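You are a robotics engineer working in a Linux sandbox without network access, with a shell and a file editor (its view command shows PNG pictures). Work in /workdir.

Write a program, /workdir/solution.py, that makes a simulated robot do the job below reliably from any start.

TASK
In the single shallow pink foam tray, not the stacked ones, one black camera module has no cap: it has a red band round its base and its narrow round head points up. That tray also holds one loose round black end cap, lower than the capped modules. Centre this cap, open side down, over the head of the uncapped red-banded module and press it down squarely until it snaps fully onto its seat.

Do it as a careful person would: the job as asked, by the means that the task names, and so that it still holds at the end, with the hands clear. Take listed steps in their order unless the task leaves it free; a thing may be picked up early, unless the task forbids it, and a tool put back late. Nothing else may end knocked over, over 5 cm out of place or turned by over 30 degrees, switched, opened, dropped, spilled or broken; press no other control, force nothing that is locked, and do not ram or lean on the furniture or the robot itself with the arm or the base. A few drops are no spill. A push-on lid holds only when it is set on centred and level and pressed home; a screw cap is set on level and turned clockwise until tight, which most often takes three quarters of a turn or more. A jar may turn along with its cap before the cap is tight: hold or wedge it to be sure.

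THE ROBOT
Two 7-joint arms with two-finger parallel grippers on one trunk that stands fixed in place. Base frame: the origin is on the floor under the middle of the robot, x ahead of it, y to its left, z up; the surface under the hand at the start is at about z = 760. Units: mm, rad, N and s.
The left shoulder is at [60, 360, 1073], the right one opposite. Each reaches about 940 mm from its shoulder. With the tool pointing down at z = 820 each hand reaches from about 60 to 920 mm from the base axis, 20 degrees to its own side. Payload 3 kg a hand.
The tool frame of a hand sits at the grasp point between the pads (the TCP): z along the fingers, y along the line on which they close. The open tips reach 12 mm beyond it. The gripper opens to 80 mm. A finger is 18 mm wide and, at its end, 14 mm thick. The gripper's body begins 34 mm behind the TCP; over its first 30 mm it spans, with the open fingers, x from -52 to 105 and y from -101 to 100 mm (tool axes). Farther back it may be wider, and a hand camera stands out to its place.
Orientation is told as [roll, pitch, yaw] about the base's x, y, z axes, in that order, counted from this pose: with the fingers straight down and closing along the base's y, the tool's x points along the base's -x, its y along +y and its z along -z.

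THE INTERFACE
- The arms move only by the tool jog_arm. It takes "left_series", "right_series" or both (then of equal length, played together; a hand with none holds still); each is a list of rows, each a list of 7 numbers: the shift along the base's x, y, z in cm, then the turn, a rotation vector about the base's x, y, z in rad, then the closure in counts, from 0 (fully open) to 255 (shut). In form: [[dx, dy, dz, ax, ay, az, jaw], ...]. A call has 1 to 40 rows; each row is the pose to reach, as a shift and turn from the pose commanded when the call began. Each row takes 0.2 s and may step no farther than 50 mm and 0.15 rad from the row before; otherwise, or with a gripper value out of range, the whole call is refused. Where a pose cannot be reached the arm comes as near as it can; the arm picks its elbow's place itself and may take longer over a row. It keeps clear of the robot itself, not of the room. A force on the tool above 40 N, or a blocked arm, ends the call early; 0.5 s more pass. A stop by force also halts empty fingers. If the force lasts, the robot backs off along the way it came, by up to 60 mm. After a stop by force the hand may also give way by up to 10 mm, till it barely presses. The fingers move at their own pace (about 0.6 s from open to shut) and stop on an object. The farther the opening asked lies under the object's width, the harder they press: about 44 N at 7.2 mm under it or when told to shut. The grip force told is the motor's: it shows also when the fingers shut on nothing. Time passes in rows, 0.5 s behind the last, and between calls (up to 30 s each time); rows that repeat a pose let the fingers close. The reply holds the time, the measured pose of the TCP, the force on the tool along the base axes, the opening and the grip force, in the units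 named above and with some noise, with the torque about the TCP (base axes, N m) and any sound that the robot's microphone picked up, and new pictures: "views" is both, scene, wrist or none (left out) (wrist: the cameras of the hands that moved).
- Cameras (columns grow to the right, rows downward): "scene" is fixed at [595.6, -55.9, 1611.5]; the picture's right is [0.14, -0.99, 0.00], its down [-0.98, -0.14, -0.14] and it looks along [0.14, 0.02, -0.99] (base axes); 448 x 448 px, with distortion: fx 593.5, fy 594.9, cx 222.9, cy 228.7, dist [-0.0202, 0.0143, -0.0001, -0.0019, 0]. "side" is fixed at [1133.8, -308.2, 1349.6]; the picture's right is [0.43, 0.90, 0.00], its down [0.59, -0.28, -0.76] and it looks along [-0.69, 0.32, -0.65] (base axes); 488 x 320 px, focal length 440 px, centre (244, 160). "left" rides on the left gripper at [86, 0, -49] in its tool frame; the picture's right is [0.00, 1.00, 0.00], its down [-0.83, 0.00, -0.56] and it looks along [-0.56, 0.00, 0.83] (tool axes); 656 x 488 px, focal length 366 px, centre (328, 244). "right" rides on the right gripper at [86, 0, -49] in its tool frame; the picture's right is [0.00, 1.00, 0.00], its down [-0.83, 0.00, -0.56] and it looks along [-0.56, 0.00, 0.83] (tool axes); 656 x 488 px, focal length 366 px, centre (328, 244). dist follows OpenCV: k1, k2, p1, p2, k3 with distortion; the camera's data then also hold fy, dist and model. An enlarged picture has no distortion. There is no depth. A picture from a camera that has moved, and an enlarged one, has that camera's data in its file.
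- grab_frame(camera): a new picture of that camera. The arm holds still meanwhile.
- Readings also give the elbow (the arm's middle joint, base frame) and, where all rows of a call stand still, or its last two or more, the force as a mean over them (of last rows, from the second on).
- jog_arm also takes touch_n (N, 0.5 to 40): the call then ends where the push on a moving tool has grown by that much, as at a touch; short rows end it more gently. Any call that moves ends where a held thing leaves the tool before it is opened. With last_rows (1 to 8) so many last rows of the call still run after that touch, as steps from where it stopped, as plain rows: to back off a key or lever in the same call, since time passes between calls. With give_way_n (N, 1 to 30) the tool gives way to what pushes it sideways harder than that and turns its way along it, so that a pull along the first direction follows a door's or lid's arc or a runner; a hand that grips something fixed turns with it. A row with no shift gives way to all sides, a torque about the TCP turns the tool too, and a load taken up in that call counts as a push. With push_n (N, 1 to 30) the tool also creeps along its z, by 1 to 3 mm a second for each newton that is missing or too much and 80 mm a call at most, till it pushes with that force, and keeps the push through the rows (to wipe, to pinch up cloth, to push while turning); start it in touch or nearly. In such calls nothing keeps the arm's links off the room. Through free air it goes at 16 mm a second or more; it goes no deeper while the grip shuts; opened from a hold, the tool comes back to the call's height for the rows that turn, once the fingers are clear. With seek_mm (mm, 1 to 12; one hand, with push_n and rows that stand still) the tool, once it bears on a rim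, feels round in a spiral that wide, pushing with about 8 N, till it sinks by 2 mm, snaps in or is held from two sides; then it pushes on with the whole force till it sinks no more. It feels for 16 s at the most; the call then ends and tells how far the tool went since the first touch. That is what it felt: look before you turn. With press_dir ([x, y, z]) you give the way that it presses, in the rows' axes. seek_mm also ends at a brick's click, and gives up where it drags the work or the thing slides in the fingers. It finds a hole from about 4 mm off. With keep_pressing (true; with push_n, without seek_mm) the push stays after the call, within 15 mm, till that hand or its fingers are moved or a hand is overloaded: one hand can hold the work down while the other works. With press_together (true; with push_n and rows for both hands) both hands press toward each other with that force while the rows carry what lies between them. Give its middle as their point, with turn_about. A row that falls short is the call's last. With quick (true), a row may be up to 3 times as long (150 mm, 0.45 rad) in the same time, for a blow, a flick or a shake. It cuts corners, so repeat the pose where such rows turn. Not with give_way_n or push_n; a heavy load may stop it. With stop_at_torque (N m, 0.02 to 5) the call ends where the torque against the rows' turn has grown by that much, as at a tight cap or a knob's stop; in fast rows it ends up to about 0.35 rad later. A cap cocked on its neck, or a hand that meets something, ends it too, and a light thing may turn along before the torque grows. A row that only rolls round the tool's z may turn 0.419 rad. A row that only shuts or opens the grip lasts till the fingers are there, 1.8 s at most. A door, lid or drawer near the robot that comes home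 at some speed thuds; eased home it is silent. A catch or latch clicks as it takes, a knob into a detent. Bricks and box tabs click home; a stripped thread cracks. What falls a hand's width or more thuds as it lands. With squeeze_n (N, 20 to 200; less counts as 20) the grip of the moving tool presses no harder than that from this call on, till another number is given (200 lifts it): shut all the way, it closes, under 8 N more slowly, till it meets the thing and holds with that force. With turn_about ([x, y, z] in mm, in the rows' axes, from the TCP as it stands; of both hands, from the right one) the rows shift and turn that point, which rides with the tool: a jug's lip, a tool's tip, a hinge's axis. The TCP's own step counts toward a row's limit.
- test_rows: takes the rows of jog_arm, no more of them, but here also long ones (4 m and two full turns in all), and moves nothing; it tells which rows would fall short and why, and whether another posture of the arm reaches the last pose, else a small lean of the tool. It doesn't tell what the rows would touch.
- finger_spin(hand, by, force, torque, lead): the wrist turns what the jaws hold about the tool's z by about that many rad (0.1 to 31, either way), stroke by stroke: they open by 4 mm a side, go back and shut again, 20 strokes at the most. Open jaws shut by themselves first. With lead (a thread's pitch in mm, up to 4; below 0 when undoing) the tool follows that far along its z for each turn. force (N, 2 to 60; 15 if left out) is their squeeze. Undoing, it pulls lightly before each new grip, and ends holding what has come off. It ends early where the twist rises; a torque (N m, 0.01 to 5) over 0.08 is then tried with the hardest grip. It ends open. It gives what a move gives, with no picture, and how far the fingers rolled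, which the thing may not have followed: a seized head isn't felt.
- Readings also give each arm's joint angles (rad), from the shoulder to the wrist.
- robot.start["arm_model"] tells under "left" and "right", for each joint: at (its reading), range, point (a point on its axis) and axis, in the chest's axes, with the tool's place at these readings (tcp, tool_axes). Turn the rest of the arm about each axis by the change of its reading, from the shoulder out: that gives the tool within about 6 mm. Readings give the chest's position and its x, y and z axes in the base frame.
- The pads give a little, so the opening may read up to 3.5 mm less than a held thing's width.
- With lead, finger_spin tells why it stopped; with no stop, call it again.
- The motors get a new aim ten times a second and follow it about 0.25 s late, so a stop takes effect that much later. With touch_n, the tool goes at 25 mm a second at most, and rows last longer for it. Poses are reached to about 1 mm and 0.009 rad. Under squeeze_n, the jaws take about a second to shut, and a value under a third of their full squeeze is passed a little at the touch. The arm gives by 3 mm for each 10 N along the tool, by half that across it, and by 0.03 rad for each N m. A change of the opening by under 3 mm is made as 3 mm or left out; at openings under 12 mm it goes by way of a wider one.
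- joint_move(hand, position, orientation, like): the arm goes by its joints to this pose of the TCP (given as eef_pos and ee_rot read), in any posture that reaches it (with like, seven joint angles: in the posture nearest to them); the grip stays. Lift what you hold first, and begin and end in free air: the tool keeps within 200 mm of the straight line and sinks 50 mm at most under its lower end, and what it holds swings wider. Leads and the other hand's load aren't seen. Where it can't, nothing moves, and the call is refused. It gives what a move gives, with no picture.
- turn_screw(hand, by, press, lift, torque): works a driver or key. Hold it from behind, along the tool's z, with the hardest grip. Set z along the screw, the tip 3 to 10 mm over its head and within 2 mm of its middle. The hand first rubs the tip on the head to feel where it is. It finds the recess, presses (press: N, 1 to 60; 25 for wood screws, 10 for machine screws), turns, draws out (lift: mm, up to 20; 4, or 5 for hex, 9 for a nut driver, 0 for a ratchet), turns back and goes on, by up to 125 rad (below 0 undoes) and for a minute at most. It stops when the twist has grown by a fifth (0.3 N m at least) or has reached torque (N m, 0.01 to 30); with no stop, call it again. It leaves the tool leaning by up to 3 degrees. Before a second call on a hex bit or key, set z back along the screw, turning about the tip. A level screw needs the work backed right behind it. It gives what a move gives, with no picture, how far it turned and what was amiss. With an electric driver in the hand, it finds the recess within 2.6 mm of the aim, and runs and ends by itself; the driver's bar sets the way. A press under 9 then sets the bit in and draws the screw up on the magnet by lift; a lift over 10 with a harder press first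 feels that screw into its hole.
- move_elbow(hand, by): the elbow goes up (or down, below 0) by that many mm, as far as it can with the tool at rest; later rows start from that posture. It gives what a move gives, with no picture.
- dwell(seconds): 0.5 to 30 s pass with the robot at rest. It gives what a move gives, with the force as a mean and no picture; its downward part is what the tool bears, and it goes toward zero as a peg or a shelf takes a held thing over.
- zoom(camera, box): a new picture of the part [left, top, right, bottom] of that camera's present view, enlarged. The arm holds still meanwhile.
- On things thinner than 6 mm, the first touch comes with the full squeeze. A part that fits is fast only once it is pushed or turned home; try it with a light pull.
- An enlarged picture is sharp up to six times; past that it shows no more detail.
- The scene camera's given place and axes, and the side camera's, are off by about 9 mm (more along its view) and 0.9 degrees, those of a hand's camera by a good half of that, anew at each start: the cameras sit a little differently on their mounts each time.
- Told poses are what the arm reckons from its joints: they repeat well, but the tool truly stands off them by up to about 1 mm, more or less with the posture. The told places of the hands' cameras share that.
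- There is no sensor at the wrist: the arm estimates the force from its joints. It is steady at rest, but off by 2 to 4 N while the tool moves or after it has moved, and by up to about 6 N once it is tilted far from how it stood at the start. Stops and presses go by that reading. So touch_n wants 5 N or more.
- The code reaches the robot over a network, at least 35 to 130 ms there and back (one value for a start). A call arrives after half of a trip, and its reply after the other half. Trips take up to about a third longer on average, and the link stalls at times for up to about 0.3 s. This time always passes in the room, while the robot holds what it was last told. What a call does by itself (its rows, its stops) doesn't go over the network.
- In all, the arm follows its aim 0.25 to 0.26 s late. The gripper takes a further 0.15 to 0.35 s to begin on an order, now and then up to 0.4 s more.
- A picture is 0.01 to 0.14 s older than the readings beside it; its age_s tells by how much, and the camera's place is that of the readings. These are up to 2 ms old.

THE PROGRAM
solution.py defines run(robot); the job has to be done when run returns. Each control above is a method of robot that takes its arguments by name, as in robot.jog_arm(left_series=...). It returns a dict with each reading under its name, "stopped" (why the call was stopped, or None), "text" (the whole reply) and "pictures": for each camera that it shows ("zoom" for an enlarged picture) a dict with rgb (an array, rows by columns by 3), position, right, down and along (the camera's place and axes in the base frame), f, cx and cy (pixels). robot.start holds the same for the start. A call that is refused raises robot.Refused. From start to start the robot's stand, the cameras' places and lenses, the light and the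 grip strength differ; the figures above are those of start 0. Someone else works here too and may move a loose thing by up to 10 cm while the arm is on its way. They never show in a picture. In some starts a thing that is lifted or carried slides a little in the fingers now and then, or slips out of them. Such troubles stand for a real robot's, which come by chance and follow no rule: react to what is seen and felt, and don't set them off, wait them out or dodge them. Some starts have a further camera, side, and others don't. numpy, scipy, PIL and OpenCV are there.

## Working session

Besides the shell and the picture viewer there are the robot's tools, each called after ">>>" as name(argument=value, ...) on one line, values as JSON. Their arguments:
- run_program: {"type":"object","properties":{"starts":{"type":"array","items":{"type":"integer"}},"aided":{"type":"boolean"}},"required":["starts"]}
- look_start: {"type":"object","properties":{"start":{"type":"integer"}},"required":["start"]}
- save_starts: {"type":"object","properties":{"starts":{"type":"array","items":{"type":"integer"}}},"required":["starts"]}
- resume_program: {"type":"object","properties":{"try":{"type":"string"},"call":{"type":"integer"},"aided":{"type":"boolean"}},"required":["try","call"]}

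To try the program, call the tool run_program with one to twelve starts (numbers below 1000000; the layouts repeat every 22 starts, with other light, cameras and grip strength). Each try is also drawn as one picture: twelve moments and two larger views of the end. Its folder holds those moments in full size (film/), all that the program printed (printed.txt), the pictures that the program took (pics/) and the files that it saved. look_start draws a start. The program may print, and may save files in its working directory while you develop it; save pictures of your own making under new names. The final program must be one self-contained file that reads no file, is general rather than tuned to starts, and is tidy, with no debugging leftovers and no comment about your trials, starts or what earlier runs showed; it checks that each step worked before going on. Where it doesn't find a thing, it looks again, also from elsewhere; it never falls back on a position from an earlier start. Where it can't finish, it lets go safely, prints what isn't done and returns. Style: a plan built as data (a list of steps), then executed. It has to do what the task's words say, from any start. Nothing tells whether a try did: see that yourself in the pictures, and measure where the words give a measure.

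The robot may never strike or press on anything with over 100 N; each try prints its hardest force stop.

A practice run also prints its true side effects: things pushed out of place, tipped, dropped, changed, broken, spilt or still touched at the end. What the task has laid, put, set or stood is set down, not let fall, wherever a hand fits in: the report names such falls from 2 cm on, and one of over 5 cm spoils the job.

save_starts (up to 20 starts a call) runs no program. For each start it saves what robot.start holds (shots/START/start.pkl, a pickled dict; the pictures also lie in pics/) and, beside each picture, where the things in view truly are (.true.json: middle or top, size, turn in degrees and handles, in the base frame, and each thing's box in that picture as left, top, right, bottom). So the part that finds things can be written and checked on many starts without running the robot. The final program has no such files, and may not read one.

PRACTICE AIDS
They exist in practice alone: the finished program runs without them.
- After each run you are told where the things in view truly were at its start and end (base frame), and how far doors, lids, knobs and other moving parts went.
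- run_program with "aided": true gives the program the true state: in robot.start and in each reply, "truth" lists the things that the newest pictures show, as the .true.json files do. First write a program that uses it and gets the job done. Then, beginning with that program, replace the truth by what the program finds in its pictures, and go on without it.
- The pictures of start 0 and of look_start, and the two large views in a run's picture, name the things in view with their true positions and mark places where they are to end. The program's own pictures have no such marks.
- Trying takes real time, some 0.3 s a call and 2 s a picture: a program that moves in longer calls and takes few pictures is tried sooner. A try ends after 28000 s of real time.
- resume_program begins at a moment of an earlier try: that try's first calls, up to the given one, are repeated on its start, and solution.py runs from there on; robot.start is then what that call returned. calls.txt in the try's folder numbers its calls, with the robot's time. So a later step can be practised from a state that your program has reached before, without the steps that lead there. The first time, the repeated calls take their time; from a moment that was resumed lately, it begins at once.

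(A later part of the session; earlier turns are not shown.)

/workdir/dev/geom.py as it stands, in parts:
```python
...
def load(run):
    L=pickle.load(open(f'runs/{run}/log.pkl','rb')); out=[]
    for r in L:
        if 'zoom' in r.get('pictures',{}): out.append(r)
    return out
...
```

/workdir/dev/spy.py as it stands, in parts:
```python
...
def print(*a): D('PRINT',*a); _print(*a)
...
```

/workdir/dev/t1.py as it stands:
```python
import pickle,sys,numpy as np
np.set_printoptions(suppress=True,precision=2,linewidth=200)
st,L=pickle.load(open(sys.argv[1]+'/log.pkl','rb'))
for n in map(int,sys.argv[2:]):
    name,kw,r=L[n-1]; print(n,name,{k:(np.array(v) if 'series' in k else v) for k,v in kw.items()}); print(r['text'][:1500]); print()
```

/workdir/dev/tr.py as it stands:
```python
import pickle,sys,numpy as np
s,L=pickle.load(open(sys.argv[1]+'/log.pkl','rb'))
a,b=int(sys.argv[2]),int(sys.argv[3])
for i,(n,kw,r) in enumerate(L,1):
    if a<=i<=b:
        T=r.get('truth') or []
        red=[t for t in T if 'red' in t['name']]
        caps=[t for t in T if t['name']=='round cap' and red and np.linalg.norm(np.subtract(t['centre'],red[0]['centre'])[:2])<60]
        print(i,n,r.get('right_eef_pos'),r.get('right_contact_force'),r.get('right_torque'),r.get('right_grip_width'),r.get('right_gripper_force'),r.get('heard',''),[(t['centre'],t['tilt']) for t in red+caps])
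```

```bash
cd /workdir; python dev/tr.py runs/019_start4 33 39; python dev/tr.py runs/019_start4 94 101;  python dev/tr.py runs/019_start4 122 127; python dev/tr.py runs/019_start4 149 154; python dev/tr.py runs/019_start4 175 182; python dev/tr.py runs/019_start4 202 205; python dev/t1.py runs/019_start4 69 70 71 72 73 97 98 99 204 | cut -c1-600
```

```text
33 jog_arm [739.8, -49.9, 801.4] [-1.6, -2.0, -0.2] [0.26, -0.3, 0.0] 24.5 25.8  [([740.0, -50.0, 778.0], 0), ([740.0, -50.0, 791.0], 0)]
34 jog_arm [739.7, -50.1, 800.4] [-1.3, -1.8, 0.5] [0.25, -0.25, 0.0] 24.5 25.9  [([740.0, -50.0, 778.0], 0), ([740.0, -50.0, 790.0], 0)]
35 jog_arm [739.9, -50.2, 799.2] [-1.0, -2.5, -0.4] [0.43, -0.27, 0.05] 24.5 25.6  [([740.0, -50.0, 778.0], 0), ([740.0, -50.0, 789.0], 0)]
36 jog_arm [740.1, -50.1, 796.6] [-0.6, -1.5, 1.6] [0.31, -0.29, 0.01] 24.5 25.8  [([740.0, -50.0, 778.0], 0), ([740.0, -50.0, 786.0], 0)]
37 zoom None None None None None  [([740.0, -50.0, 778.0], 0), ([740.0, -50.0, 786.0], 0)]
38 jog_arm [741.3, -49.6, 794.0] [-1.8, -1.9, 14.6] [0.22, -0.19, 0.08] 24.5 25.8 snap [([741.0, -50.0, 778.0], 0), ([741.0, -50.0, 784.0], 1)]
39 jog_arm [741.1, -49.8, 794.5] [-0.1, -1.3, 0.0] [0.23, -0.21, 0.05] 37.5 0.1  [([741.0, -50.0, 778.0], 0), ([741.0, -50.0, 785.0], 0)]
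94 zoom None None None None None  [([743.0, -48.0, 778.0], 0), ([744.0, -48.0, 786.0], 0)]
95 jog_arm [743.2, -48.4, 797.2] [-0.8, -1.8, 0.3] [0.17, -0.23, 0.11] 38.5 0.1  [([743.0, -48.0, 778.0], 0), ([744.0, -48.0, 786.0], 0)]
96 jog_arm [743.2, -48.3, 797.2] [-0.8, -1.8, 0.3] [0.17, -0.23, 0.12] 23.2 26.3  [([743.0, -48.0, 778.0], 0), ([744.0, -48.0, 786.0], 0)]
97 jog_arm [744.2, -47.3, 796.3] [-1.3, -2.6, 15.2] [0.16, -0.21, 0.12] 23.2 25.4  [([745.0, -47.0, 777.0], 0), ([745.0, -47.0, 785.0], 0)]
98 jog_arm [745.2, -46.7, 795.8] [-0.8, -1.9, 23.1] [0.18, -0.23, 0.09] 23.2 26.2  [([746.0, -47.0, 777.0], 0), ([746.0, -47.0, 785.0], 0)]
99 jog_arm [745.5, -46.3, 793.3] [-2.4, -2.5, 26.7] [0.24, -0.19, 0.09] 23.5 26.0  [([746.0, -46.0, 778.0], 0), ([746.0, -46.0, 786.0], 0)]
100 jog_arm [745.4, -46.6, 793.8] [-1.5, -1.9, -0.3] [0.34, -0.25, 0.0] 38.5 0.0  [([745.0, -46.0, 778.0], 0), ([746.0, -46.0, 786.0], 0)]
101 jog_arm [743.1, -48.8, 798.4] [-1.9, -0.9, -0.1] [0.26, -0.32, -0.18] 38.5 0.0  [([745.0, -46.0, 778.0], 0), ([746.0, -46.0, 786.0], 0)]
122 jog_arm [744.6, -45.5, 797.2] [-0.6, -1.7, -0.4] [0.19, -0.17, 0.04] 38.5 0.1  [([745.0, -46.0, 778.0], 0), ([746.0, -46.0, 786.0], 0)]
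123 jog_arm [744.6, -45.5, 797.4] [-0.5, -1.7, 0.3] [0.2, -0.18, 0.02] 23.2 25.9  [([745.0, -45.0, 778.0], 1), ([745.0, -45.0, 786.0], 1)]
124 jog_arm [746.7, -44.3, 796.4] [-1.9, -2.2, 14.7] [0.23, -0.33, 0.11] 23.2 25.6  [([747.0, -44.0, 778.0], 1), ([747.0, -44.0, 785.0], 1)]
125 jog_arm [746.9, -43.5, 795.7] [-1.3, -2.2, 22.3] [0.18, -0.21, 0.07] 23.2 25.4  [([748.0, -43.0, 777.0], 0), ([748.0, -43.0, 785.0], 0)]
126 jog_arm [747.4, -42.9, 793.3] [-4.3, -2.8, 28.4] [0.29, -0.08, 0.14] 23.5 25.3  [([748.0, -43.0, 778.0], 0), ([749.0, -43.0, 786.0], 0)]
127 jog_arm [747.7, -43.0, 793.8] [-0.6, -1.6, -1.2] [0.28, -0.19, 0.13] 38.5 0.0  [([748.0, -42.0, 778.0], 0), ([748.0, -42.0, 786.0], 0)]
149 jog_arm [747.4, -42.3, 796.8] [-0.8, -1.5, 0.4] [0.32, -0.23, 0.26] 38.5 0.0  [([748.0, -42.0, 778.0], 0), ([748.0, -42.0, 786.0], 0)]
150 jog_arm [747.5, -42.3, 797.0] [-0.7, -1.4, 0.9] [0.32, -0.23, 0.25] 23.2 26.0  [([748.0, -42.0, 778.0], 1), ([748.0, -42.0, 786.0], 1)]
151 jog_arm [748.6, -41.5, 796.1] [-2.2, -1.7, 15.0] [0.27, -0.26, 0.24] 23.2 26.5  [([749.0, -41.0, 777.0], 0), ([750.0, -41.0, 785.0], 0)]
152 jog_arm [749.2, -40.6, 795.4] [-1.4, -2.0, 21.7] [0.33, -0.27, 0.1] 23.2 26.1  [([750.0, -40.0, 777.0], 0), ([750.0, -40.0, 785.0], 0)]
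153 jog_arm [748.8, -40.4, 793.6] [-2.2, -1.8, 3.0] [0.23, -0.25, 0.05] 23.5 26.1  [([750.0, -40.0, 778.0], 0), ([750.0, -40.0, 786.0], 0)]
154 jog_arm [749.4, -40.1, 792.7] [-1.3, -1.7, 0.1] [0.19, -0.23, 0.16] 38.5 0.0  [([750.0, -39.0, 778.0], 0), ([750.0, -39.0, 786.0], 0)]
175 jog_arm [750.7, -38.8, 796.0] [-1.9, -1.6, 0.0] [0.41, -0.31, 0.3] 38.5 0.0  [([750.0, -39.0, 778.0], 0), ([750.0, -39.0, 786.0], 0)]
176 jog_arm [750.7, -38.8, 796.1] [-1.9, -1.6, 0.2] [0.42, -0.3, 0.32] 23.5 25.8  [([750.0, -39.0, 778.0], 0), ([750.0, -39.0, 786.0], 0)]
177 jog_arm [751.8, -37.7, 795.2] [-2.9, -3.6, 17.3] [0.34, -0.2, 0.28] 23.5 26.3  [([751.0, -38.0, 777.0], 0), ([752.0, -38.0, 785.0], 0)]
178 jog_arm [752.3, -37.0, 794.4] [-0.7, -2.5, 20.8] [0.43, -0.17, 0.38] 23.5 25.9  [([752.0, -37.0, 777.0], 0), ([752.0, -37.0, 785.0], 0)]
179 jog_arm [752.7, -36.8, 793.2] [-2.7, -3.0, 27.7] [0.35, -0.16, 0.24] 23.5 25.8  [([752.0, -37.0, 778.0], 0), ([752.0, -37.0, 786.0], 0)]
180 jog_arm [752.8, -37.3, 793.9] [-1.0, -2.5, -1.4] [0.46, -0.12, 0.15] 38.5 0.1 pop [([752.0, -36.0, 778.0], 0), ([752.0, -36.0, 786.0], 0)]
181 jog_arm [750.5, -39.1, 797.6] [0.0, -1.9, -1.5] [0.35, -0.06, -0.09] 38.5 0.3  [([752.0, -36.0, 778.0], 0), ([752.0, -36.0, 786.0], 0)]
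182 jog_arm [752.9, -37.7, 816.1] [-1.1, -1.7, -0.5] [0.25, -0.04, 0.03] 38.5 0.2  [([752.0, -36.0, 778.0], 0), ([752.0, -36.0, 786.0], 0)]
202 jog_arm [751.1, -36.1, 796.8] [0.2, -0.8, 0.9] [0.34, -0.1, 0.21] 38.5 0.0  [([752.0, -36.0, 778.0], 0), ([752.0, -36.0, 786.0], 0)]
203 jog_arm [751.1, -36.1, 796.8] [0.2, -0.9, 1.0] [0.33, -0.08, 0.19] 23.2 26.1  [([752.0, -36.0, 778.0], 0), ([752.0, -36.0, 786.0], 0)]
204 jog_arm [753.2, -35.0, 794.5] [-2.5, -2.4, 16.4] [0.37, -0.2, 0.22] 23.2 26.2 snap [([754.0, -35.0, 777.0], 0), ([754.0, -35.0, 784.0], 0)]
205 jog_arm [753.1, -35.2, 795.4] [-0.2, -1.3, -1.0] [0.39, -0.15, 0.19] 38.2 0.1  [([754.0, -35.0, 778.0], 0), ([754.0, -35.0, 785.0], 0)]
69 jog_arm {'right_series': array([[  0.,   0.,   0.,   0.,   0.,   0., 255.],
       [  0.,   0.,   0.,   0.,   0.,   0., 255.],
       [  0.,   0.,   0.,   0.,   0.,   0., 255.],
       [  0.,   0.,   0.,   0.,   0.,   0., 255.],
       [  0.,   0.,   0.,   0.,   0.,   0., 255.]])}
time: 96.0
left_eef_pos: [410.0, 379.8, 1072.4]
left_ee_rot: [0.0, 0.0, 0.002]
left_contact_force: [-0.8, 0.2, 0.4]
left_mean force: [-0.76, -0.09, 0.41]
left_torque: [0.04, -0.09, 0.05]
left_grip_width: 80.0
left_gripper_force: 0.1
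left_joint angles: [0.014, -0.625, -0.065, 2.658, -0.042, 1.108, -0.019]
left_elbow: [-58.0, 366.9, 1377.1]
right_eef_pos: [740.1, -49.1, 796.1]
right_ee_rot: [-0.005, 0.386, -2.717]
right_contact_force: [-0.2, -1.4, 0.6]
right_mean force: [-0.13, -1.32, 0.61]
right_torque: [0.25, -0.17, 0.32]
right_grip_width: 24.5
right_gripper_force: 25.8
right_joint angles: [0.024, 0.946, 0.431, 1.583, -0.806, 0.372, -2.627]
right_elbow: [358.7, -318.1, 1196.9]
right joints allow a turn about the tool's z of: [5.76, -1.222]
chest position: [0.1, 0.0, 1072.9]
chest axes: [[1.0, 0.0, 0.0], [0.0, 1.0, 0.0], [0.0, 0.0, 1.0]]

70 jog_arm {'right_series': array([[  0.,   0.,   0.,   0.,   0.,   0., 255.],
       [  0.,   0.,   0.,   0.,   0.,   0., 255.],
       [  0.,   0.,   0.,   0.,   0.,   0., 255.],
       [  0.,   0.,   0.,   0.,   0.,   0., 255.],
       [  0.,   0.,   0.,   0.,   0.,   0., 255.],
       [  0.,   0.,   0.,   0.,   0.,   0., 255.],
       [  0.,   0.,   0.,   0.,   0.,   0., 255.],
       [  0.,   0.,   0.,   0.,   0.,   0., 255.]]), 'push_n': 16, 'press_dir': [0, 0, -1]}
time: 98.2
left_eef_pos: [409.6, 379.9, 1072.6]
left_ee_rot: [0.0, 0.0, 0.002]
left_contact_force: [-0.8, -0.1, 0.6]
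left_mean force: [-0.78, -0.1, 0.43]
left_torque: [0.06, -0.09, 0.05]
left_grip_width: 80.0
left_gripper_force: 0.1
left_joint angles: [0.014, -0.625, -0.065, 2.658, -0.042, 1.108, -0.019]
left_elbow: [-58.0, 366.9, 1377.1]
right_eef_pos: [741.8, -48.5, 794.4]
right_ee_rot: [-0.003, 0.396, -2.716]
right_contact_force: [-1.0, -1.6, 15.8]
right_mean force: [-1.87, -2.02, 13.55]
right_torque: [0.23, -0.12, 0.29]
right_grip_width: 23.8
right_gripper_force: 26.2
right_joint angles: [0.03, 0.953, 0.424, 1.576, -0.815, 0.358, -2.621]
right_elbow: [360.1, -316.8, 1195.0]
right joints allow a turn about the tool's z of: [5.76, -1.222]
chest position: [-0.3, 0.0, 1072.9]
chest axes: [[1.0, 0.0, 0.0004], [0.0, 1.0, 0.0], [-0.0004, 0.0, 1.0]]

71 jog_arm {'right_series': array([[  0.,   0.,   0.,   0.,   0.,   0., 255.],
       [  0.,   0.,   0.,   0.,   0.,   0., 255.],
       [  0.,   0.,   0.,   0.,   0.,   0., 255.],
       [  0.,   0.,   0.,   0.,   0.,   0., 255.],
       [  0.,   0.,   0.,   0.,   0.,   0., 255.],
       [  0.,   0.,   0.,   0.,   0.,   0., 255.],
       [  0.,   0.,   0.,   0.,   0.,   0., 255.],
       [  0.,   0.,   0.,   0.,   0.,   0., 255.]]), 'push_n': 22, 'press_dir': [0, 0, -1]}
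time: 100.4
left_eef_pos: [409.4, 379.8, 1072.6]
left_ee_rot: [0.0, 0.0, 0.002]
left_contact_force: [-0.8, 0.0, 0.4]
left_mean force: [-0.76, -0.14, 0.44]
left_torque: [0.05, -0.09, 0.05]
left_grip_width: 80.0
left_gripper_force: 0.0
left_joint angles: [0.014, -0.625, -0.065, 2.658, -0.042, 1.108, -0.019]
left_elbow: [-58.0, 366.9, 1377.1]
right_eef_pos: [742.2, -47.8, 793.2]
right_ee_rot: [-0.004, 0.398, -2.716]
right_contact_force: [-2.1, -3.1, 22.1]
right_mean force: [-1.98, -3.02, 20.8]
right_torque: [0.26, -0.15, 0.3]
right_grip_width: 23.5
right_gripper_force: 26.1
right_joint angles: [0.033, 0.956, 0.421, 1.573, -0.817, 0.354, -2.62]
right_elbow: [360.0, -315.9, 1193.0]
right joints allow a turn about the tool's z of: [5.76, -1.222]
chest position: [-0.4, 0.0, 1072.9]
chest axes: [[1.0, 0.0, 0.0006], [0.0, 1.0, 0.0], [-0.0006, 0.0, 1.0]]

72 jog_arm {'right_series': array([[  0.,   0.,   0.,   0.,   0.,   0., 255.],
       [  0.,   0.,   0.,   0.,   0.,   0., 255.],
       [  0.,   0.,   0.,   0.,   0.,   0., 255.],
       [  0.,   0.,   0.,   0.,   0.,   0., 255.],
       [  0.,   0.,   0.,   0.,   0.,   0., 255.],
       [  0.,   0.,   0.,   0.,   0.,   0., 255.],
       [  0.,   0.,   0.,   0.,   0.,   0., 255.],
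       [  0.,   0.,   0.,   0.,   0.,   0., 255.]]), 'push_n': 28, 'press_dir': [0, 0, -1]}
time: 102.6
left_eef_pos: [409.3, 379.8, 1072.7]
left_ee_rot: [0.0, 0.0, 0.002]
left_contact_force: [-0.7, 0.0, 0.5]
left_mean force: [-0.77, -0.15, 0.47]
left_torque: [0.05, -0.08, 0.06]
left_grip_width: 80.0
left_gripper_force: 0.1
left_joint angles: [0.014, -0.625, -0.065, 2.658, -0.042, 1.108, -0.019]
left_elbow: [-58.0, 366.9, 1377.1]
right_eef_pos: [742.7, -47.5, 793.0]
right_ee_rot: [-0.003, 0.403, -2.716]
right_contact_force: [-2.0, -2.8, 28.0]
right_mean force: [-2.65, -3.23, 27.2]
right_torque: [0.26, -0.15, 0.33]
right_grip_width: 23.5
right_gripper_force: 26.1
right_joint angles: [0.035, 0.958, 0.419, 1.571, -0.82, 0.349, -2.616]
right_elbow: [361.0, -316.0, 1193.0]
right joints allow a turn about the tool's z of: [5.76, -1.222]
chest position: [-0.7, 0.1, 1073.0]
chest axes: [[1.0, 0.0, 0.0007], [0.0, 1.0, 0.0], [-0.0007, 0.0, 1.0]]

73 jog_arm {'right_series': array([[  0.  ,   0.  ,   0.  ,   0.  ,   0.  ,   0.  , 133.88],
       [  0.  ,   0.  ,   0.  ,   0.  ,   0.  ,   0.  , 133.88],
       [  0.  ,   0.  ,   0.  ,   0.  ,   0.  ,   0.  , 133.88],
       [  0.  ,   0.  ,   0.  ,   0.  ,   0.  ,   0.  , 133.88],
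       [  0.  ,   0.  ,   0.  ,   0.  ,   0.  ,   0.  , 133.88]])}
time: 105.5
left_eef_pos: [410.0, 379.8, 1072.4]
left_ee_rot: [0.0, 0.0, 0.002]
left_contact_force: [0.5, -0.5, 0.8]
left_mean force: [0.35, -0.52, 0.68]
left_torque: [0.1, 0.02, 0.08]
left_grip_width: 80.0
left_gripper_force: 0.0
left_joint angles: [0.014, -0.625, -0.065, 2.658, -0.042, 1.108, -0.019]
left_elbow: [-58.0, 366.9, 1377.1]
right_eef_pos: [743.0, -47.8, 794.5]
right_ee_rot: [-0.003, 0.403, -2.716]
right_contact_force: [0.1, -1.3, 0.3]
right_mean force: [0.16, -1.28, 0.44]
right_torque: [0.24, -0.13, 0.12]
right_grip_width: 38.5
right_gripper_force: 0.0
right_joint angles: [0.031, 0.955, 0.421, 1.574, -0.82, 0.351, -2.616]
right_elbow: [359.9, -317.0, 1194.1]
right joints allow a turn about the tool's z of: [5.76, -1.047]
chest position: [-0.2, 0.0, 1073.0]
chest axes: [[1.0, 0.0, 0.0], [0.0, 1.0, 0.0], [0.0, 0.0, 1.0]]

97 jog_arm {'right_series': array([[  0.,   0.,   0.,   0.,   0.,   0., 255.],
       [  0.,   0.,   0.,   0.,   0.,   0., 255.],
       [  0.,   0.,   0.,   0.,   0.,   0., 255.],
       [  0.,   0.,   0.,   0.,   0.,   0., 255.],
       [  0.,   0.,   0.,   0.,   0.,   0., 255.],
       [  0.,   0.,   0.,   0.,   0.,   0., 255.],
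       [  0.,   0.,   0.,   0.,   0.,   0., 255.],
       [  0.,   0.,   0.,   0.,   0.,   0., 255.]]), 'push_n': 16, 'press_dir': [0, 0, -1]}
time: 144.0
left_eef_pos: [409.6, 379.9, 1072.5]
left_ee_rot: [0.0, 0.0, 0.002]
left_contact_force: [-0.1, -0.6, 0.1]
left_mean force: [-0.19, -0.55, 0.17]
left_torque: [0.1, 0.02, -0.02]
left_grip_width: 80.0
left_gripper_force: 0.0
left_joint angles: [0.014, -0.625, -0.065, 2.658, -0.042, 1.108, -0.019]
left_elbow: [-58.0, 366.9, 1377.1]
right_eef_pos: [744.2, -47.3, 796.3]
right_ee_rot: [0.002, 0.398, -2.71]
right_contact_force: [-1.3, -2.6, 15.2]
right_mean force: [-2.26, -3.31, 13.65]
right_torque: [0.16, -0.21, 0.12]
right_grip_width: 23.2
right_gripper_force: 25.4
right_joint angles: [0.033, 0.956, 0.426, 1.566, -0.815, 0.367, -2.625]
right_elbow: [360.0, -315.8, 1194.0]
right joints allow a turn about the tool's z of: [5.76, -1.047]
chest position: [-0.6, 0.0, 1073.0]
chest axes: [[1.0, 0.0, 0.0004], [0.0, 1.0, 0.0], [-0.0004, 0.0, 1.0]]

98 jog_arm {'right_series': array([[  0.,   0.,   0.,   0.,   0.,   0., 255.],
       [  0.,   0.,   0.,   0.,   0.,   0., 255.],
       [  0.,   0.,   0.,   0.,   0.,   0., 255.],
       [  0.,   0.,   0.,   0.,   0.,   0., 255.],
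       [  0.,   0.,   0.,   0.,   0.,   0., 255.],
       [  0.,   0.,   0.,   0.,   0.,   0., 255.],
       [  0.,   0.,   0.,   0.,   0.,   0., 255.],
       [  0.,   0.,   0.,   0.,   0.,   0., 255.]]), 'push_n': 22, 'press_dir': [0, 0, -1]}
time: 146.2
left_eef_pos: [409.4, 379.8, 1072.6]
left_ee_rot: [0.0, 0.0, 0.002]
left_contact_force: [-0.2, -0.4, 0.2]
left_mean force: [-0.22, -0.52, 0.16]
left_torque: [0.09, 0.0, -0.03]
left_grip_width: 80.0
left_gripper_force: 0.1
left_joint angles: [0.014, -0.625, -0.065, 2.658, -0.042, 1.108, -0.019]
left_elbow: [-58.0, 366.9, 1377.1]
right_eef_pos: [745.2, -46.7, 795.8]
right_ee_rot: [0.002, 0.402, -2.71]
right_contact_force: [-0.8, -1.9, 23.1]
right_mean force: [-2.87, -2.43, 21.07]
right_torque: [0.18, -0.23, 0.09]
right_grip_width: 23.2
right_gripper_force: 26.2
right_joint angles: [0.033, 0.96, 0.424, 1.56, -0.819, 0.363, -2.625]
right_elbow: [361.1, -316.2, 1193.1]
right joints allow a turn about the tool's z of: [5.76, -1.222]
chest position: [-0.7, 0.0, 1073.0]
chest axes: [[1.0, 0.0, 0.0006], [0.0, 1.0, 0.0], [-0.0006, 0.0, 1.0]]

99 jog_arm {'right_series': array([[  0.,   0.,   0.,   0.,   0.,   0., 255.],
       [  0.,   0.,   0.,   0.,   0.,   0., 255.],
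       [  0.,   0.,   0.,   0.,   0.,   0., 255.],
       [  0.,   0.,   0.,   0.,   0.,   0., 255.],
       [  0.,   0.,   0.,   0.,   0.,   0., 255.],
       [  0.,   0.,   0.,   0.,   0.,   0., 255.],
       [  0.,   0.,   0.,   0.,   0.,   0., 255.],
       [  0.,   0.,   0.,   0.,   0.,   0., 255.]]), 'push_n': 28, 'press_dir': [0, 0, -1]}
time: 148.4
left_eef_pos: [409.3, 379.8, 1072.7]
left_ee_rot: [0.0, 0.0, 0.002]
left_contact_force: [-0.4, -0.5, 0.2]
left_mean force: [-0.25, -0.54, 0.18]
left_torque: [0.09, -0.01, -0.03]
left_grip_width: 80.0
left_gripper_force: 0.1
left_joint angles: [0.014, -0.625, -0.065, 2.658, -0.042, 1.108, -0.019]
left_elbow: [-58.0, 366.9, 1377.1]
right_eef_pos: [745.5, -46.3, 793.3]
right_ee_rot: [0.002, 0.403, -2.71]
right_contact_force: [-2.4, -2.5, 26.7]
right_mean force: [-2.06, -2.53, 26.23]
right_torque: [0.24, -0.19, 0.09]
right_grip_width: 23.5
right_gripper_force: 26.0
right_joint angles: [0.037, 0.965, 0.421, 1.557, -0.82, 0.358, -2.621]
right_elbow: [360.9, -314.9, 1191.0]
right joints allow a turn about the tool's z of: [5.76, -1.222]
chest position: [-0.8, 0.0, 1073.0]
chest axes: [[1.0, 0.0, 0.0007], [0.0, 1.0, 0.0], [-0.0007, 0.0, 1.0]]

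204 jog_arm {'right_series': array([[  0.,   0.,   0.,   0.,   0.,   0., 255.],
       [  0.,   0.,   0.,   0.,   0.,   0., 255.],
       [  0.,   0.,   0.,   0.,   0.,   0., 255.],
       [  0.,   0.,   0.,   0.,   0.,   0., 255.],
       [  0.,   0.,   0.,   0.,   0.,   0., 255.],
       [  0.,   0.,   0.,   0.,   0.,   0., 255.],
       [  0.,   0.,   0.,   0.,   0.,   0., 255.],
       [  0.,   0.,   0.,   0.,   0.,   0., 255.]]), 'push_n': 16, 'press_dir': [0, 0, -1]}
time: 323.8
left_eef_pos: [409.5, 379.8, 1072.6]
left_ee_rot: [0.0, 0.0, 0.002]
left_contact_force: [1.0, 0.2, 1.2]
left_mean force: [0.96, -0.05, 1.08]
left_torque: [0.06, 0.04, -0.03]
left_grip_width: 80.0
left_gripper_force: 0.0
left_joint angles: [0.014, -0.625, -0.065, 2.658, -0.042, 1.108, -0.019]
left_elbow: [-58.0, 366.9, 1377.1]
right_eef_pos: [753.2, -35.0, 794.5]
right_ee_rot: [0.0, 0.394, -2.703]
right_contact_force: [-2.5, -2.4, 16.4]
right_mean force: [-2.69, -2.5, 13.0]
right_torque: [0.37, -0.2, 0.22]
right_grip_width: 23.2
right_gripper_force: 26.2
right_joint angles: [0.047, 0.997, 0.44, 1.497, -0.799, 0.401, -2.656]
right_elbow: [363.9, -310.1, 1182.2]
right joints allow a turn about the tool's z of: [5.76, -1.047]
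chest position: [-0.5, -0.1, 1073.1]
chest axes: [[1.0, 0.0, 0.0004], [0.0, 1.0, 0.0], [-0.0004, 0.0, 1.0]]
heard: snap
stops so far: 1, the hardest at 40 N
```

```bash
cd /workdir; grep -vE "fit|mount|band" runs/019_start1/detail.txt | cut -c1-200 | sed -n 22,100p
```

```text
#23 t34.4 r [716.6, -60.4, 811.0] [0.002, 0.381, -2.711] F [0.8, 3.6, -1.1] w 24.6 q4 1.707   
STEP DEV dropper [25. 22.] [([740.0, -50.0, 778.0], 0), ([717.0, -60.0, 801.0], 1)]
#26 t36.5 r [738.4, -50.9, 805.8] [0.002, 0.381, -2.711] F [-0.6, 1.9, 0.4] w 24.6 q4 1.595   
   PAIR out/side/up [-0.95 -0.34 22.65] tilt [0.5 0.8] seat [739.37 -50.49 768.28] [([740.0, -50.0, 778.0], 0), ([739.0, -51.0, 796.0], 1)]
#28 t38.5 r [739.1, -50.3, 804.8] [0.002, 0.381, -2.711] F [-0.3, 1.5, -0.2] w 24.6 q4 1.59   
   PAIR out/side/up [-0.1  -0.24 21.5 ] tilt [0.6 0.8] seat [739.21 -50.55 768.28] [([740.0, -50.0, 778.0], 0), ([740.0, -50.0, 795.0], 1)]
#30 t40.5 r [739.1, -50.4, 804.9] [0.002, 0.381, -2.711] F [0.2, 1.4, 1.6] w 24.6 q4 1.59   
#31 t42.5 r [739.1, -50.4, 804.9] [0.002, 0.381, -2.711] F [0.4, 1.4, 1.4] w 35.6 q4 1.59   
#32 t44.4 r [739.2, -50.2, 805.9] [0.002, 0.381, -2.711] F [-0.8, 2.0, 3.0] w 0.0 q4 1.592   
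STEP centre the cap and set it over the head [25. 22.] [([745.0, -57.0, 778.0], 0), ([745.0, -57.0, 786.0], 1)]
PRINT could not centre the cap and set it over the head: the cap slipped out of the fingers
STEP come to rest [25. 22.] [([745.0, -57.0, 778.0], 0), ([745.0, -57.0, 786.0], 1)]
#33 t46.0 r [739.3, -50.3, 805.9] [0.002, 0.381, -2.711] F [-0.5, 1.7, 3.0] w 0.0 q4 1.592   
STEP carry the cap to free floor [25. 22.] [([745.0, -57.0, 778.0], 0), ([745.0, -57.0, 786.0], 1)]
STEP set the cap down [25. 22.] [([745.0, -57.0, 778.0], 0), ([745.0, -57.0, 786.0], 1)]
STEP open the fingers [25. 22.] [([745.0, -57.0, 778.0], 0), ([745.0, -57.0, 786.0], 1)]
#34 t47.9 r [739.2, -50.3, 805.8] [0.003, 0.381, -2.711] F [-0.6, 2.2, 2.6] w 37.8 q4 1.592   
STEP take the hand away [25. 22.] [([753.0, -73.0, 778.0], 0), ([753.0, -74.0, 786.0], 1)]
#35 t49.5 r [739.2, -49.6, 830.9] [0.002, 0.381, -2.711] F [-0.6, 0.9, -1.5] w 38.1 q4 1.613   
#36 t51.2 r [702.7, -66.6, 939.5] [0.003, 0.381, -2.711] F [-1.8, 1.1, -1.8] w 38.1 q4 1.838   
STEP park the idle arm [25. 22.] [([753.0, -73.0, 778.0], 0), ([753.0, -73.0, 786.0], 0)]
STEP find the module and the loose cap [25. 22.] [([753.0, -73.0, 778.0], 0), ([753.0, -73.0, 786.0], 0)]
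#37 t55.0 r [666.4, -54.5, 971.9] [0.005, 0.18, 1.662] F [-1.2, 1.7, -0.4] w 38.1 q4 1.543   
#38 t58.7 r [634.4, -44.8, 1000.2] [0.007, -0.004, 0.002] F [-0.4, 0.8, 0.2] w 38.1 q4 1.731   
#49 t70.9 r [639.9, -93.9, 999.7] [0.007, -0.004, 0.002] F [-0.2, 1.3, 0.4] w 38.1 q4 1.808   
STEP map the tray from above [25. 22.] [([753.0, -73.0, 778.0], 0), ([753.0, -73.0, 786.0], 0)]
#52 t75.1 r [669.8, -94.1, 978.9] [0.002, 0.279, 1.888] F [-1.8, 1.4, 0.6] w 38.1 q4 1.644   
#53 t78.9 r [697.2, -95.8, 960.0] [0.002, 0.52, -2.751] F [-1.4, 0.8, -0.3] w 38.1 q4 1.986   
STEP choose a grip [25. 22.] [([753.0, -73.0, 778.0], 0), ([753.0, -73.0, 786.0], 0)]
STEP go over the cap [23. 22.] [([753.0, -73.0, 778.0], 0), ([753.0, -73.0, 786.0], 0)]
#56 t81.4 r [737.5, -78.7, 907.0] [-0.001, 0.382, -2.753] F [-1.9, 0.8, -0.8] w 38.1 q4 1.721   
#58 t83.3 r [751.7, -72.8, 824.7] [-0.002, 0.384, -2.753] F [-2.5, 2.1, -0.6] w 38.1 q4 1.604   
STEP grasp the cap [23. 22.] [([753.0, -73.0, 778.0], 0), ([753.0, -73.0, 786.0], 0)]
#60 t85.0 r [751.8, -73.4, 804.5] [-0.002, 0.382, -2.752] F [-0.7, 2.4, 0.1] w 38.1 q4 1.585   
#62 t87.0 r [752.0, -73.4, 796.7] [-0.002, 0.384, -2.752] F [-1.8, 1.1, 0.7] w 38.1 q4 1.576   
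#63 t88.7 r [752.0, -73.5, 796.7] [-0.002, 0.384, -2.752] F [-1.8, 1.3, 0.8] w 23.8 q4 1.578   
STEP press the cap home and open the fingers [23. 22.] [([753.0, -73.0, 778.0], 0), ([753.0, -73.0, 786.0], 0)]
#64 t90.9 r [753.6, -72.7, 794.7] [0.0, 0.395, -2.749] F [-1.9, 1.2, 15.6] w 23.2 q4 1.569 {'push_n': 16, 'press_dir': [0, 0, -1]} snap 
#65 t93.2 r [753.7, -72.8, 794.3] [0.0, 0.395, -2.749] F [-1.8, 1.1, 0.2] w 38.3 q4 1.571   
STEP confirm that the cap is seated [23. 22.] [([754.0, -73.0, 778.0], 0), ([754.0, -73.0, 785.0], 0)]
#66 t94.4 r [751.8, -73.0, 806.0] [0.002, 0.386, -2.749] F [-1.6, 1.9, -1.1] w 38.3 q4 1.587   
#67 t95.5 r [754.0, -72.9, 817.2] [0.002, 0.386, -2.749] F [-1.9, 1.8, -0.5] w 38.3 q4 1.588   
PRINT cap -0.3 mm over its seat, tilted 0.3 degrees, snap heard
STEP come to rest [23. 22.] [([754.0, -73.0, 778.0], 0), ([754.0, -73.0, 785.0], 0)]
#69 t97.4 r [754.0, -72.9, 817.1] [0.002, 0.386, -2.749] F [-1.9, 1.9, -0.6] w 38.3 q4 1.588   
STEP carry the cap to free floor [23. 22.] [([754.0, -73.0, 778.0], 0), ([754.0, -73.0, 785.0], 0)]
STEP set the cap down [23. 22.] [([754.0, -73.0, 778.0], 0), ([754.0, -73.0, 785.0], 0)]
STEP open the fingers [23. 22.] [([754.0, -73.0, 778.0], 0), ([754.0, -73.0, 785.0], 0)]
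#70 t99.0 r [754.0, -73.0, 817.1] [0.002, 0.386, -2.749] F [-1.9, 2.0, -0.5] w 38.3 q4 1.588   
STEP take the hand away [23. 22.] [([754.0, -73.0, 778.0], 0), ([754.0, -73.0, 785.0], 0)]
#71 t100.5 r [754.1, -73.3, 842.6] [0.002, 0.386, -2.749] F [-1.3, 1.7, -1.2] w 38.3 q4 1.611   
#72 t102.1 r [719.9, -87.3, 939.9] [0.002, 0.386, -2.747] F [-1.2, 0.9, -1.1] w 38.3 q4 1.812   
```

```bash
cd /workdir; grep -vE "fit|mount|band" runs/019_start2/detail.txt | cut -c1-200 | sed -n 30,125p; grep -h -o "heard.*" /dev/null; python - <<'E'
import pickle,glob
for d in sorted(glob.glob('runs/01[3-9]_*')):
    try: s,L=pickle.load(open(d+'/log.pkl','rb'))
    except Exception: continue
    print(d[5:],max(r.get('right_gripper_force',0) for n,k,r in L),[(i+1,r['heard'],k.get('push_n')) for i,(n,k,r) in enumerate(L) if r.get('heard')])
E
```

```text
#32 t43.7 r [792.5, -49.0, 804.9] [0.024, 0.377, -2.726] F [0.5, 0.5, 1.7] w 24.8 q4 1.326   
#33 t45.5 r [792.6, -49.0, 804.9] [0.024, 0.377, -2.726] F [0.5, 0.5, 1.8] w 35.8 q4 1.328   
#34 t47.5 r [792.6, -49.0, 804.9] [0.024, 0.377, -2.726] F [0.8, 0.2, 0.6] w 0.0 q4 1.328   
STEP centre the cap and set it over the head [23. 22.] [([811.0, -39.0, 778.0], 0), ([814.0, -40.0, 789.0], 23)]
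PRINT could not centre the cap and set it over the head: the cap slipped out of the fingers
STEP come to rest [23. 22.] [([811.0, -39.0, 778.0], 0), ([814.0, -40.0, 789.0], 23)]
#35 t49.1 r [792.6, -49.0, 804.9] [0.024, 0.377, -2.726] F [0.8, 0.2, 0.7] w 0.0 q4 1.326   
STEP carry the cap to free floor [23. 22.] [([811.0, -39.0, 778.0], 0), ([814.0, -40.0, 789.0], 23)]
STEP set the cap down [23. 22.] [([811.0, -39.0, 778.0], 0), ([814.0, -40.0, 789.0], 23)]
STEP open the fingers [23. 22.] [([811.0, -39.0, 778.0], 0), ([814.0, -40.0, 789.0], 23)]
#36 t51.2 r [792.6, -49.0, 804.9] [0.024, 0.377, -2.726] F [0.7, 0.2, 0.6] w 38.0 q4 1.326   
STEP take the hand away [23. 22.] [([811.0, -39.0, 778.0], 0), ([814.0, -40.0, 789.0], 23)]
#37 t52.8 r [793.4, -49.1, 829.7] [0.024, 0.377, -2.726] F [1.4, 1.1, 1.5] w 38.0 q4 1.349   
#38 t54.6 r [755.5, -64.4, 939.6] [0.024, 0.377, -2.726] F [1.6, 1.5, 0.5] w 38.0 q4 1.611   
STEP park the idle arm [23. 22.] [([811.0, -39.0, 778.0], 0), ([814.0, -40.0, 789.0], 23)]
STEP find the module and the loose cap [23. 22.] [([811.0, -39.0, 778.0], 0), ([814.0, -40.0, 789.0], 23)]
#39 t58.4 r [718.2, -55.0, 971.5] [0.012, 0.175, 1.66] F [1.6, 1.2, 0.2] w 38.0 q4 1.262   
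#40 t62.2 r [684.9, -45.5, 1000.1] [0.0, 0.003, 0.007] F [2.5, 0.2, 0.0] w 38.0 q4 1.497   
STEP map the tray from above [23. 22.] [([811.0, -39.0, 778.0], 0), ([814.0, -40.0, 789.0], 23)]
#43 t68.9 r [722.3, -55.0, 978.1] [0.002, 0.283, 1.901] F [-0.1, 0.3, 0.1] w 38.0 q4 1.278   
#44 t72.7 r [756.4, -62.8, 960.2] [0.004, 0.529, -2.732] F [1.4, 0.0, 1.5] w 38.0 q4 1.703   
STEP choose a grip [23. 22.] [([811.0, -39.0, 778.0], 0), ([814.0, -40.0, 789.0], 23)]
STEP go over the cap [23. 22.] [([811.0, -39.0, 778.0], 0), ([814.0, -40.0, 789.0], 23)]
#47 t88.9 r [797.3, -45.5, 910.5] [0.005, 0.384, -2.728] F [0.6, -0.7, 1.4] w 38.0 q4 1.367   
#49 t92.5 r [811.7, -39.6, 828.4] [0.005, 0.384, -2.73] F [1.4, -0.1, 1.0] w 38.0 q4 1.223   
STEP grasp the cap [23. 22.] [([811.0, -39.0, 778.0], 0), ([814.0, -40.0, 789.0], 23)]
#51 t95.6 r [811.6, -40.1, 808.3] [0.005, 0.384, -2.73] F [2.4, 0.3, 1.7] w 38.0 q4 1.201   
#53 t98.9 r [811.7, -39.9, 800.0] [0.005, 0.384, -2.73] F [1.7, -0.5, 1.3] w 38.0 q4 1.19   
#54 t101.0 r [811.7, -39.8, 800.0] [0.005, 0.384, -2.73] F [1.7, -0.5, 1.3] w 24.1 q4 1.19   
STEP lift the cap [23. 22.] [([812.0, -38.0, 778.0], 0), ([814.0, -39.0, 789.0], 22)]
#55 t102.4 r [812.0, -39.6, 812.3] [0.005, 0.384, -2.73] F [0.9, 0.9, 0.1] w 24.1 q4 1.203   
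PRINT could not lift the cap: the cap sits askew in the fingers
STEP come to rest [23. 22.] [([812.0, -38.0, 778.0], 0), ([815.0, -39.0, 802.0], 22)]
#57 t106.1 r [812.0, -39.6, 812.3] [0.005, 0.384, -2.73] F [0.9, 0.8, 0.0] w 24.1 q4 1.203   
STEP carry the cap to free floor [23. 22.] [([812.0, -38.0, 778.0], 0), ([815.0, -39.0, 802.0], 22)]
#58 t107.4 r [812.0, -39.6, 812.3] [0.005, 0.384, -2.73] F [1.0, 1.0, 0.1] w 24.1 q4 1.203   
#59 t109.4 r [812.6, -99.6, 812.1] [0.002, 0.38, -2.799] F [1.9, 0.9, 2.1] w 24.1 q4 1.339   
#60 t110.8 r [812.8, -99.8, 793.7] [0.002, 0.38, -2.799] F [2.2, 1.1, 1.4] w 24.1 q4 1.316   
STEP set the cap down [23. 22.] [([812.0, -38.0, 778.0], 0), ([816.0, -99.0, 783.0], 22)]
#61 t112.9 r [812.8, -99.9, 788.5] [0.002, 0.38, -2.799] F [1.2, 1.0, 2.0] w 24.1 q4 1.309 {'touch_n': 5}  stopped in row 7 (right hand): the force on the tool changed by as much as was a
#62 t114.1 r [812.9, -99.8, 789.5] [0.002, 0.38, -2.799] F [1.1, 1.3, 0.9] w 24.1 q4 1.311   
STEP open the fingers [23. 22.] [([812.0, -38.0, 778.0], 0), ([816.0, -99.0, 779.0], 22)]
#63 t116.2 r [812.9, -99.8, 789.5] [0.002, 0.38, -2.799] F [1.0, 1.4, 1.0] w 38.2 q4 1.311   
STEP take the hand away [23. 22.] [([812.0, -38.0, 778.0], 0), ([814.0, -98.0, 774.0], 0)]
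#64 t117.8 r [812.7, -99.5, 814.0] [0.002, 0.38, -2.799] F [1.9, 0.2, -0.2] w 38.2 q4 1.34   
#65 t119.6 r [770.2, -114.3, 939.6] [0.002, 0.38, -2.799] F [1.9, 1.0, 0.7] w 38.2 q4 1.637   
STEP park the idle arm [23. 22.] [([812.0, -38.0, 778.0], 0), ([814.0, -98.0, 774.0], 0)]
STEP find the module and the loose cap [23. 22.] [([812.0, -38.0, 778.0], 0), ([814.0, -98.0, 774.0], 0)]
#66 t123.4 r [734.2, -94.9, 971.5] [-0.004, 0.18, 1.616] F [1.1, 0.4, 0.0] w 38.2 q4 1.297   
#67 t127.2 r [701.4, -79.2, 999.9] [0.002, 0.004, -0.003] F [0.6, 0.2, -0.6] w 38.2 q4 1.494   
STEP map the tray from above [23. 22.] [([812.0, -38.0, 778.0], 0), ([814.0, -98.0, 774.0], 0)]
#71 t134.5 r [731.2, -84.4, 978.5] [0.0, 0.281, 1.869] F [0.7, 0.2, 0.2] w 38.2 q4 1.311   
#72 t138.4 r [756.8, -89.8, 960.3] [0.002, 0.531, -2.771] F [2.3, -0.2, 0.8] w 38.2 q4 1.751   
STEP choose a grip [23. 22.] [([812.0, -38.0, 778.0], 0), ([814.0, -98.0, 774.0], 0)]
STEP go over the cap [19. 22.] [([812.0, -38.0, 778.0], 0), ([814.0, -98.0, 774.0], 0)]
#76 t141.5 r [799.3, -102.4, 895.3] [0.002, 0.386, -2.806] F [1.9, 0.2, 0.4] w 38.2 q4 1.477   
#78 t143.6 r [813.4, -97.8, 812.5] [0.002, 0.386, -2.806] F [1.0, 0.5, 0.8] w 38.2 q4 1.337   
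STEP grasp the cap [19. 22.] [([812.0, -38.0, 778.0], 0), ([814.0, -98.0, 774.0], 0)]
#80 t145.5 r [813.6, -97.8, 792.2] [0.002, 0.386, -2.806] F [1.7, -0.2, 1.1] w 38.2 q4 1.311   
#82 t149.4 r [813.5, -97.8, 782.8] [0.002, 0.386, -2.806] F [2.4, 0.4, 1.3] w 38.2 q4 1.297 {'touch_n': 6}  stopped in row 15 (right hand): the force on the tool changed by as much as was 
#83 t151.2 r [813.3, -97.9, 784.3] [0.002, 0.386, -2.806] F [1.8, 0.4, 2.9] w 38.2 q4 1.302   
#84 t153.2 r [813.3, -97.9, 784.3] [0.002, 0.386, -2.806] F [1.8, 0.5, 2.7] w 23.6 q4 1.302   
STEP lift the cap [19. 22.] [([812.0, -38.0, 778.0], 0), ([814.0, -98.0, 774.0], 1)]
#85 t155.1 r [813.4, -97.8, 812.2] [0.002, 0.386, -2.806] F [2.0, 0.0, -0.2] w 23.6 q4 1.335   
STEP carry the cap to the module [19. 22.] [([812.0, -38.0, 778.0], 0), ([814.0, -97.0, 802.0], 1)]
#87 t157.1 r [787.9, -48.8, 811.0] [0.003, 0.388, -2.736] F [2.8, 0.3, 0.2] w 23.6 q4 1.368   
STEP centre the cap and set it over the head [23. 22.] [([812.0, -38.0, 778.0], 0), ([788.0, -48.0, 801.0], 1)]
#90 t159.4 r [810.6, -38.8, 807.1] [0.003, 0.388, -2.736] F [2.7, 0.9, 1.3] w 23.6 q4 1.206   
   PAIR out/side/up [-0.93 -0.06 23.12] tilt [-0.1  0.5] seat [811.46 -38.36 768.33] [([812.0, -38.0, 778.0], 0), ([811.0, -38.0, 797.0], 1)]
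#92 t161.5 r [811.7, -38.4, 805.5] [0.003, 0.388, -2.736] F [1.6, -0.4, 0.7] w 23.6 q4 1.197   
   PAIR out/side/up [ 0.07  0.05 21.49] tilt [-0.2  0.5] seat [811.7  -38.11 768.33] [([812.0, -38.0, 778.0], 0), ([812.0, -38.0, 795.0], 1)]
#94 t163.2 r [811.7, -38.4, 801.8] [0.003, 0.388, -2.736] F [1.5, 0.7, 1.7] w 23.6 q4 1.192 {'touch_n': 6}  
#95 t164.0 r [811.6, -38.1, 800.9] [0.003, 0.388, -2.736] F [0.8, 0.0, 1.3] w 23.6 q4 1.192 {'touch_n': 6}  
#96 t164.9 r [811.5, -38.1, 799.8] [0.003, 0.388, -2.736] F [1.5, 0.1, 0.7] w 23.6 q4 1.19 {'touch_n': 6}  
#97 t165.7 r [811.4, -38.0, 798.8] [0.003, 0.388, -2.736] F [2.0, -0.4, 0.7] w 23.6 q4 1.189 {'touch_n': 6}  
#98 t167.1 r [811.5, -38.2, 796.2] [0.002, 0.389, -2.737] F [1.3, -0.4, 3.7] w 23.6 q4 1.185 {'touch_n': 6}  
   SLIP True lag 1.1
STEP press the cap home and open the fingers [23. 22.] [([812.0, -38.0, 778.0], 0), ([812.0, -38.0, 786.0], 1)]
#100 t169.6 r [812.7, -38.0, 794.5] [0.002, 0.396, -2.737] F [1.0, -0.8, 15.3] w 23.6 q4 1.178 {'push_n': 16, 'press_dir': [0, 0, -1]} snap 
#101 t172.4 r [812.3, -38.2, 794.9] [0.002, 0.396, -2.737] F [2.3, -0.1, 1.7] w 37.4 q4 1.185   
STEP confirm that the cap is seated [23. 22.] [([813.0, -39.0, 778.0], 0), ([813.0, -39.0, 785.0], 0)]
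#102 t173.7 r [811.0, -38.6, 807.8] [0.003, 0.388, -2.737] F [1.7, -0.2, -0.1] w 37.4 q4 1.203   
#103 t174.9 r [812.3, -38.2, 816.9] [0.003, 0.388, -2.737] F [1.6, 0.4, 1.1] w 37.4 q4 1.204   
PRINT cap +0.0 mm over its seat, tilted 0.2 degrees, snap heard
STEP come to rest [23. 22.] [([813.0, -39.0, 778.0], 0), ([813.0, -39.0, 785.0], 0)]
#105 t176.8 r [812.3, -38.2, 816.8] [0.003, 0.388, -2.737] F [1.8, 0.5, 1.1] w 37.4 q4 1.204   
STEP carry the cap to free floor [23. 22.] [([813.0, -39.0, 778.0], 0), ([813.0, -39.0, 785.0], 0)]
STEP set the cap down [23. 22.] [([813.0, -39.0, 778.0], 0), ([813.0, -39.0, 785.0], 0)]
STEP open the fingers [23. 22.] [([813.0, -39.0, 778.0], 0), ([813.0, -39.0, 785.0], 0)]
#106 t178.4 r [812.3, -38.1, 816.9] [0.003, 0.388, -2.737] F [1.7, 0.4, 0.9] w 37.4 q4 1.204   
STEP take the hand away [23. 22.] [([813.0, -39.0, 778.0], 0), ([813.0, -39.0, 785.0], 0)]
#107 t180.0 r [812.5, -38.4, 841.7] [0.003, 0.388, -2.737] F [1.0, 0.0, 1.0] w 37.4 q4 1.229   
#108 t181.6 r [778.8, -52.3, 940.0] [0.003, 0.388, -2.737] F [1.1, 0.8, -0.2] w 37.4 q4 1.485   Traceback (most recent call last):
  File "<stdin>", line 5, in <module>
ValueError: max() iterable argument is empty
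```

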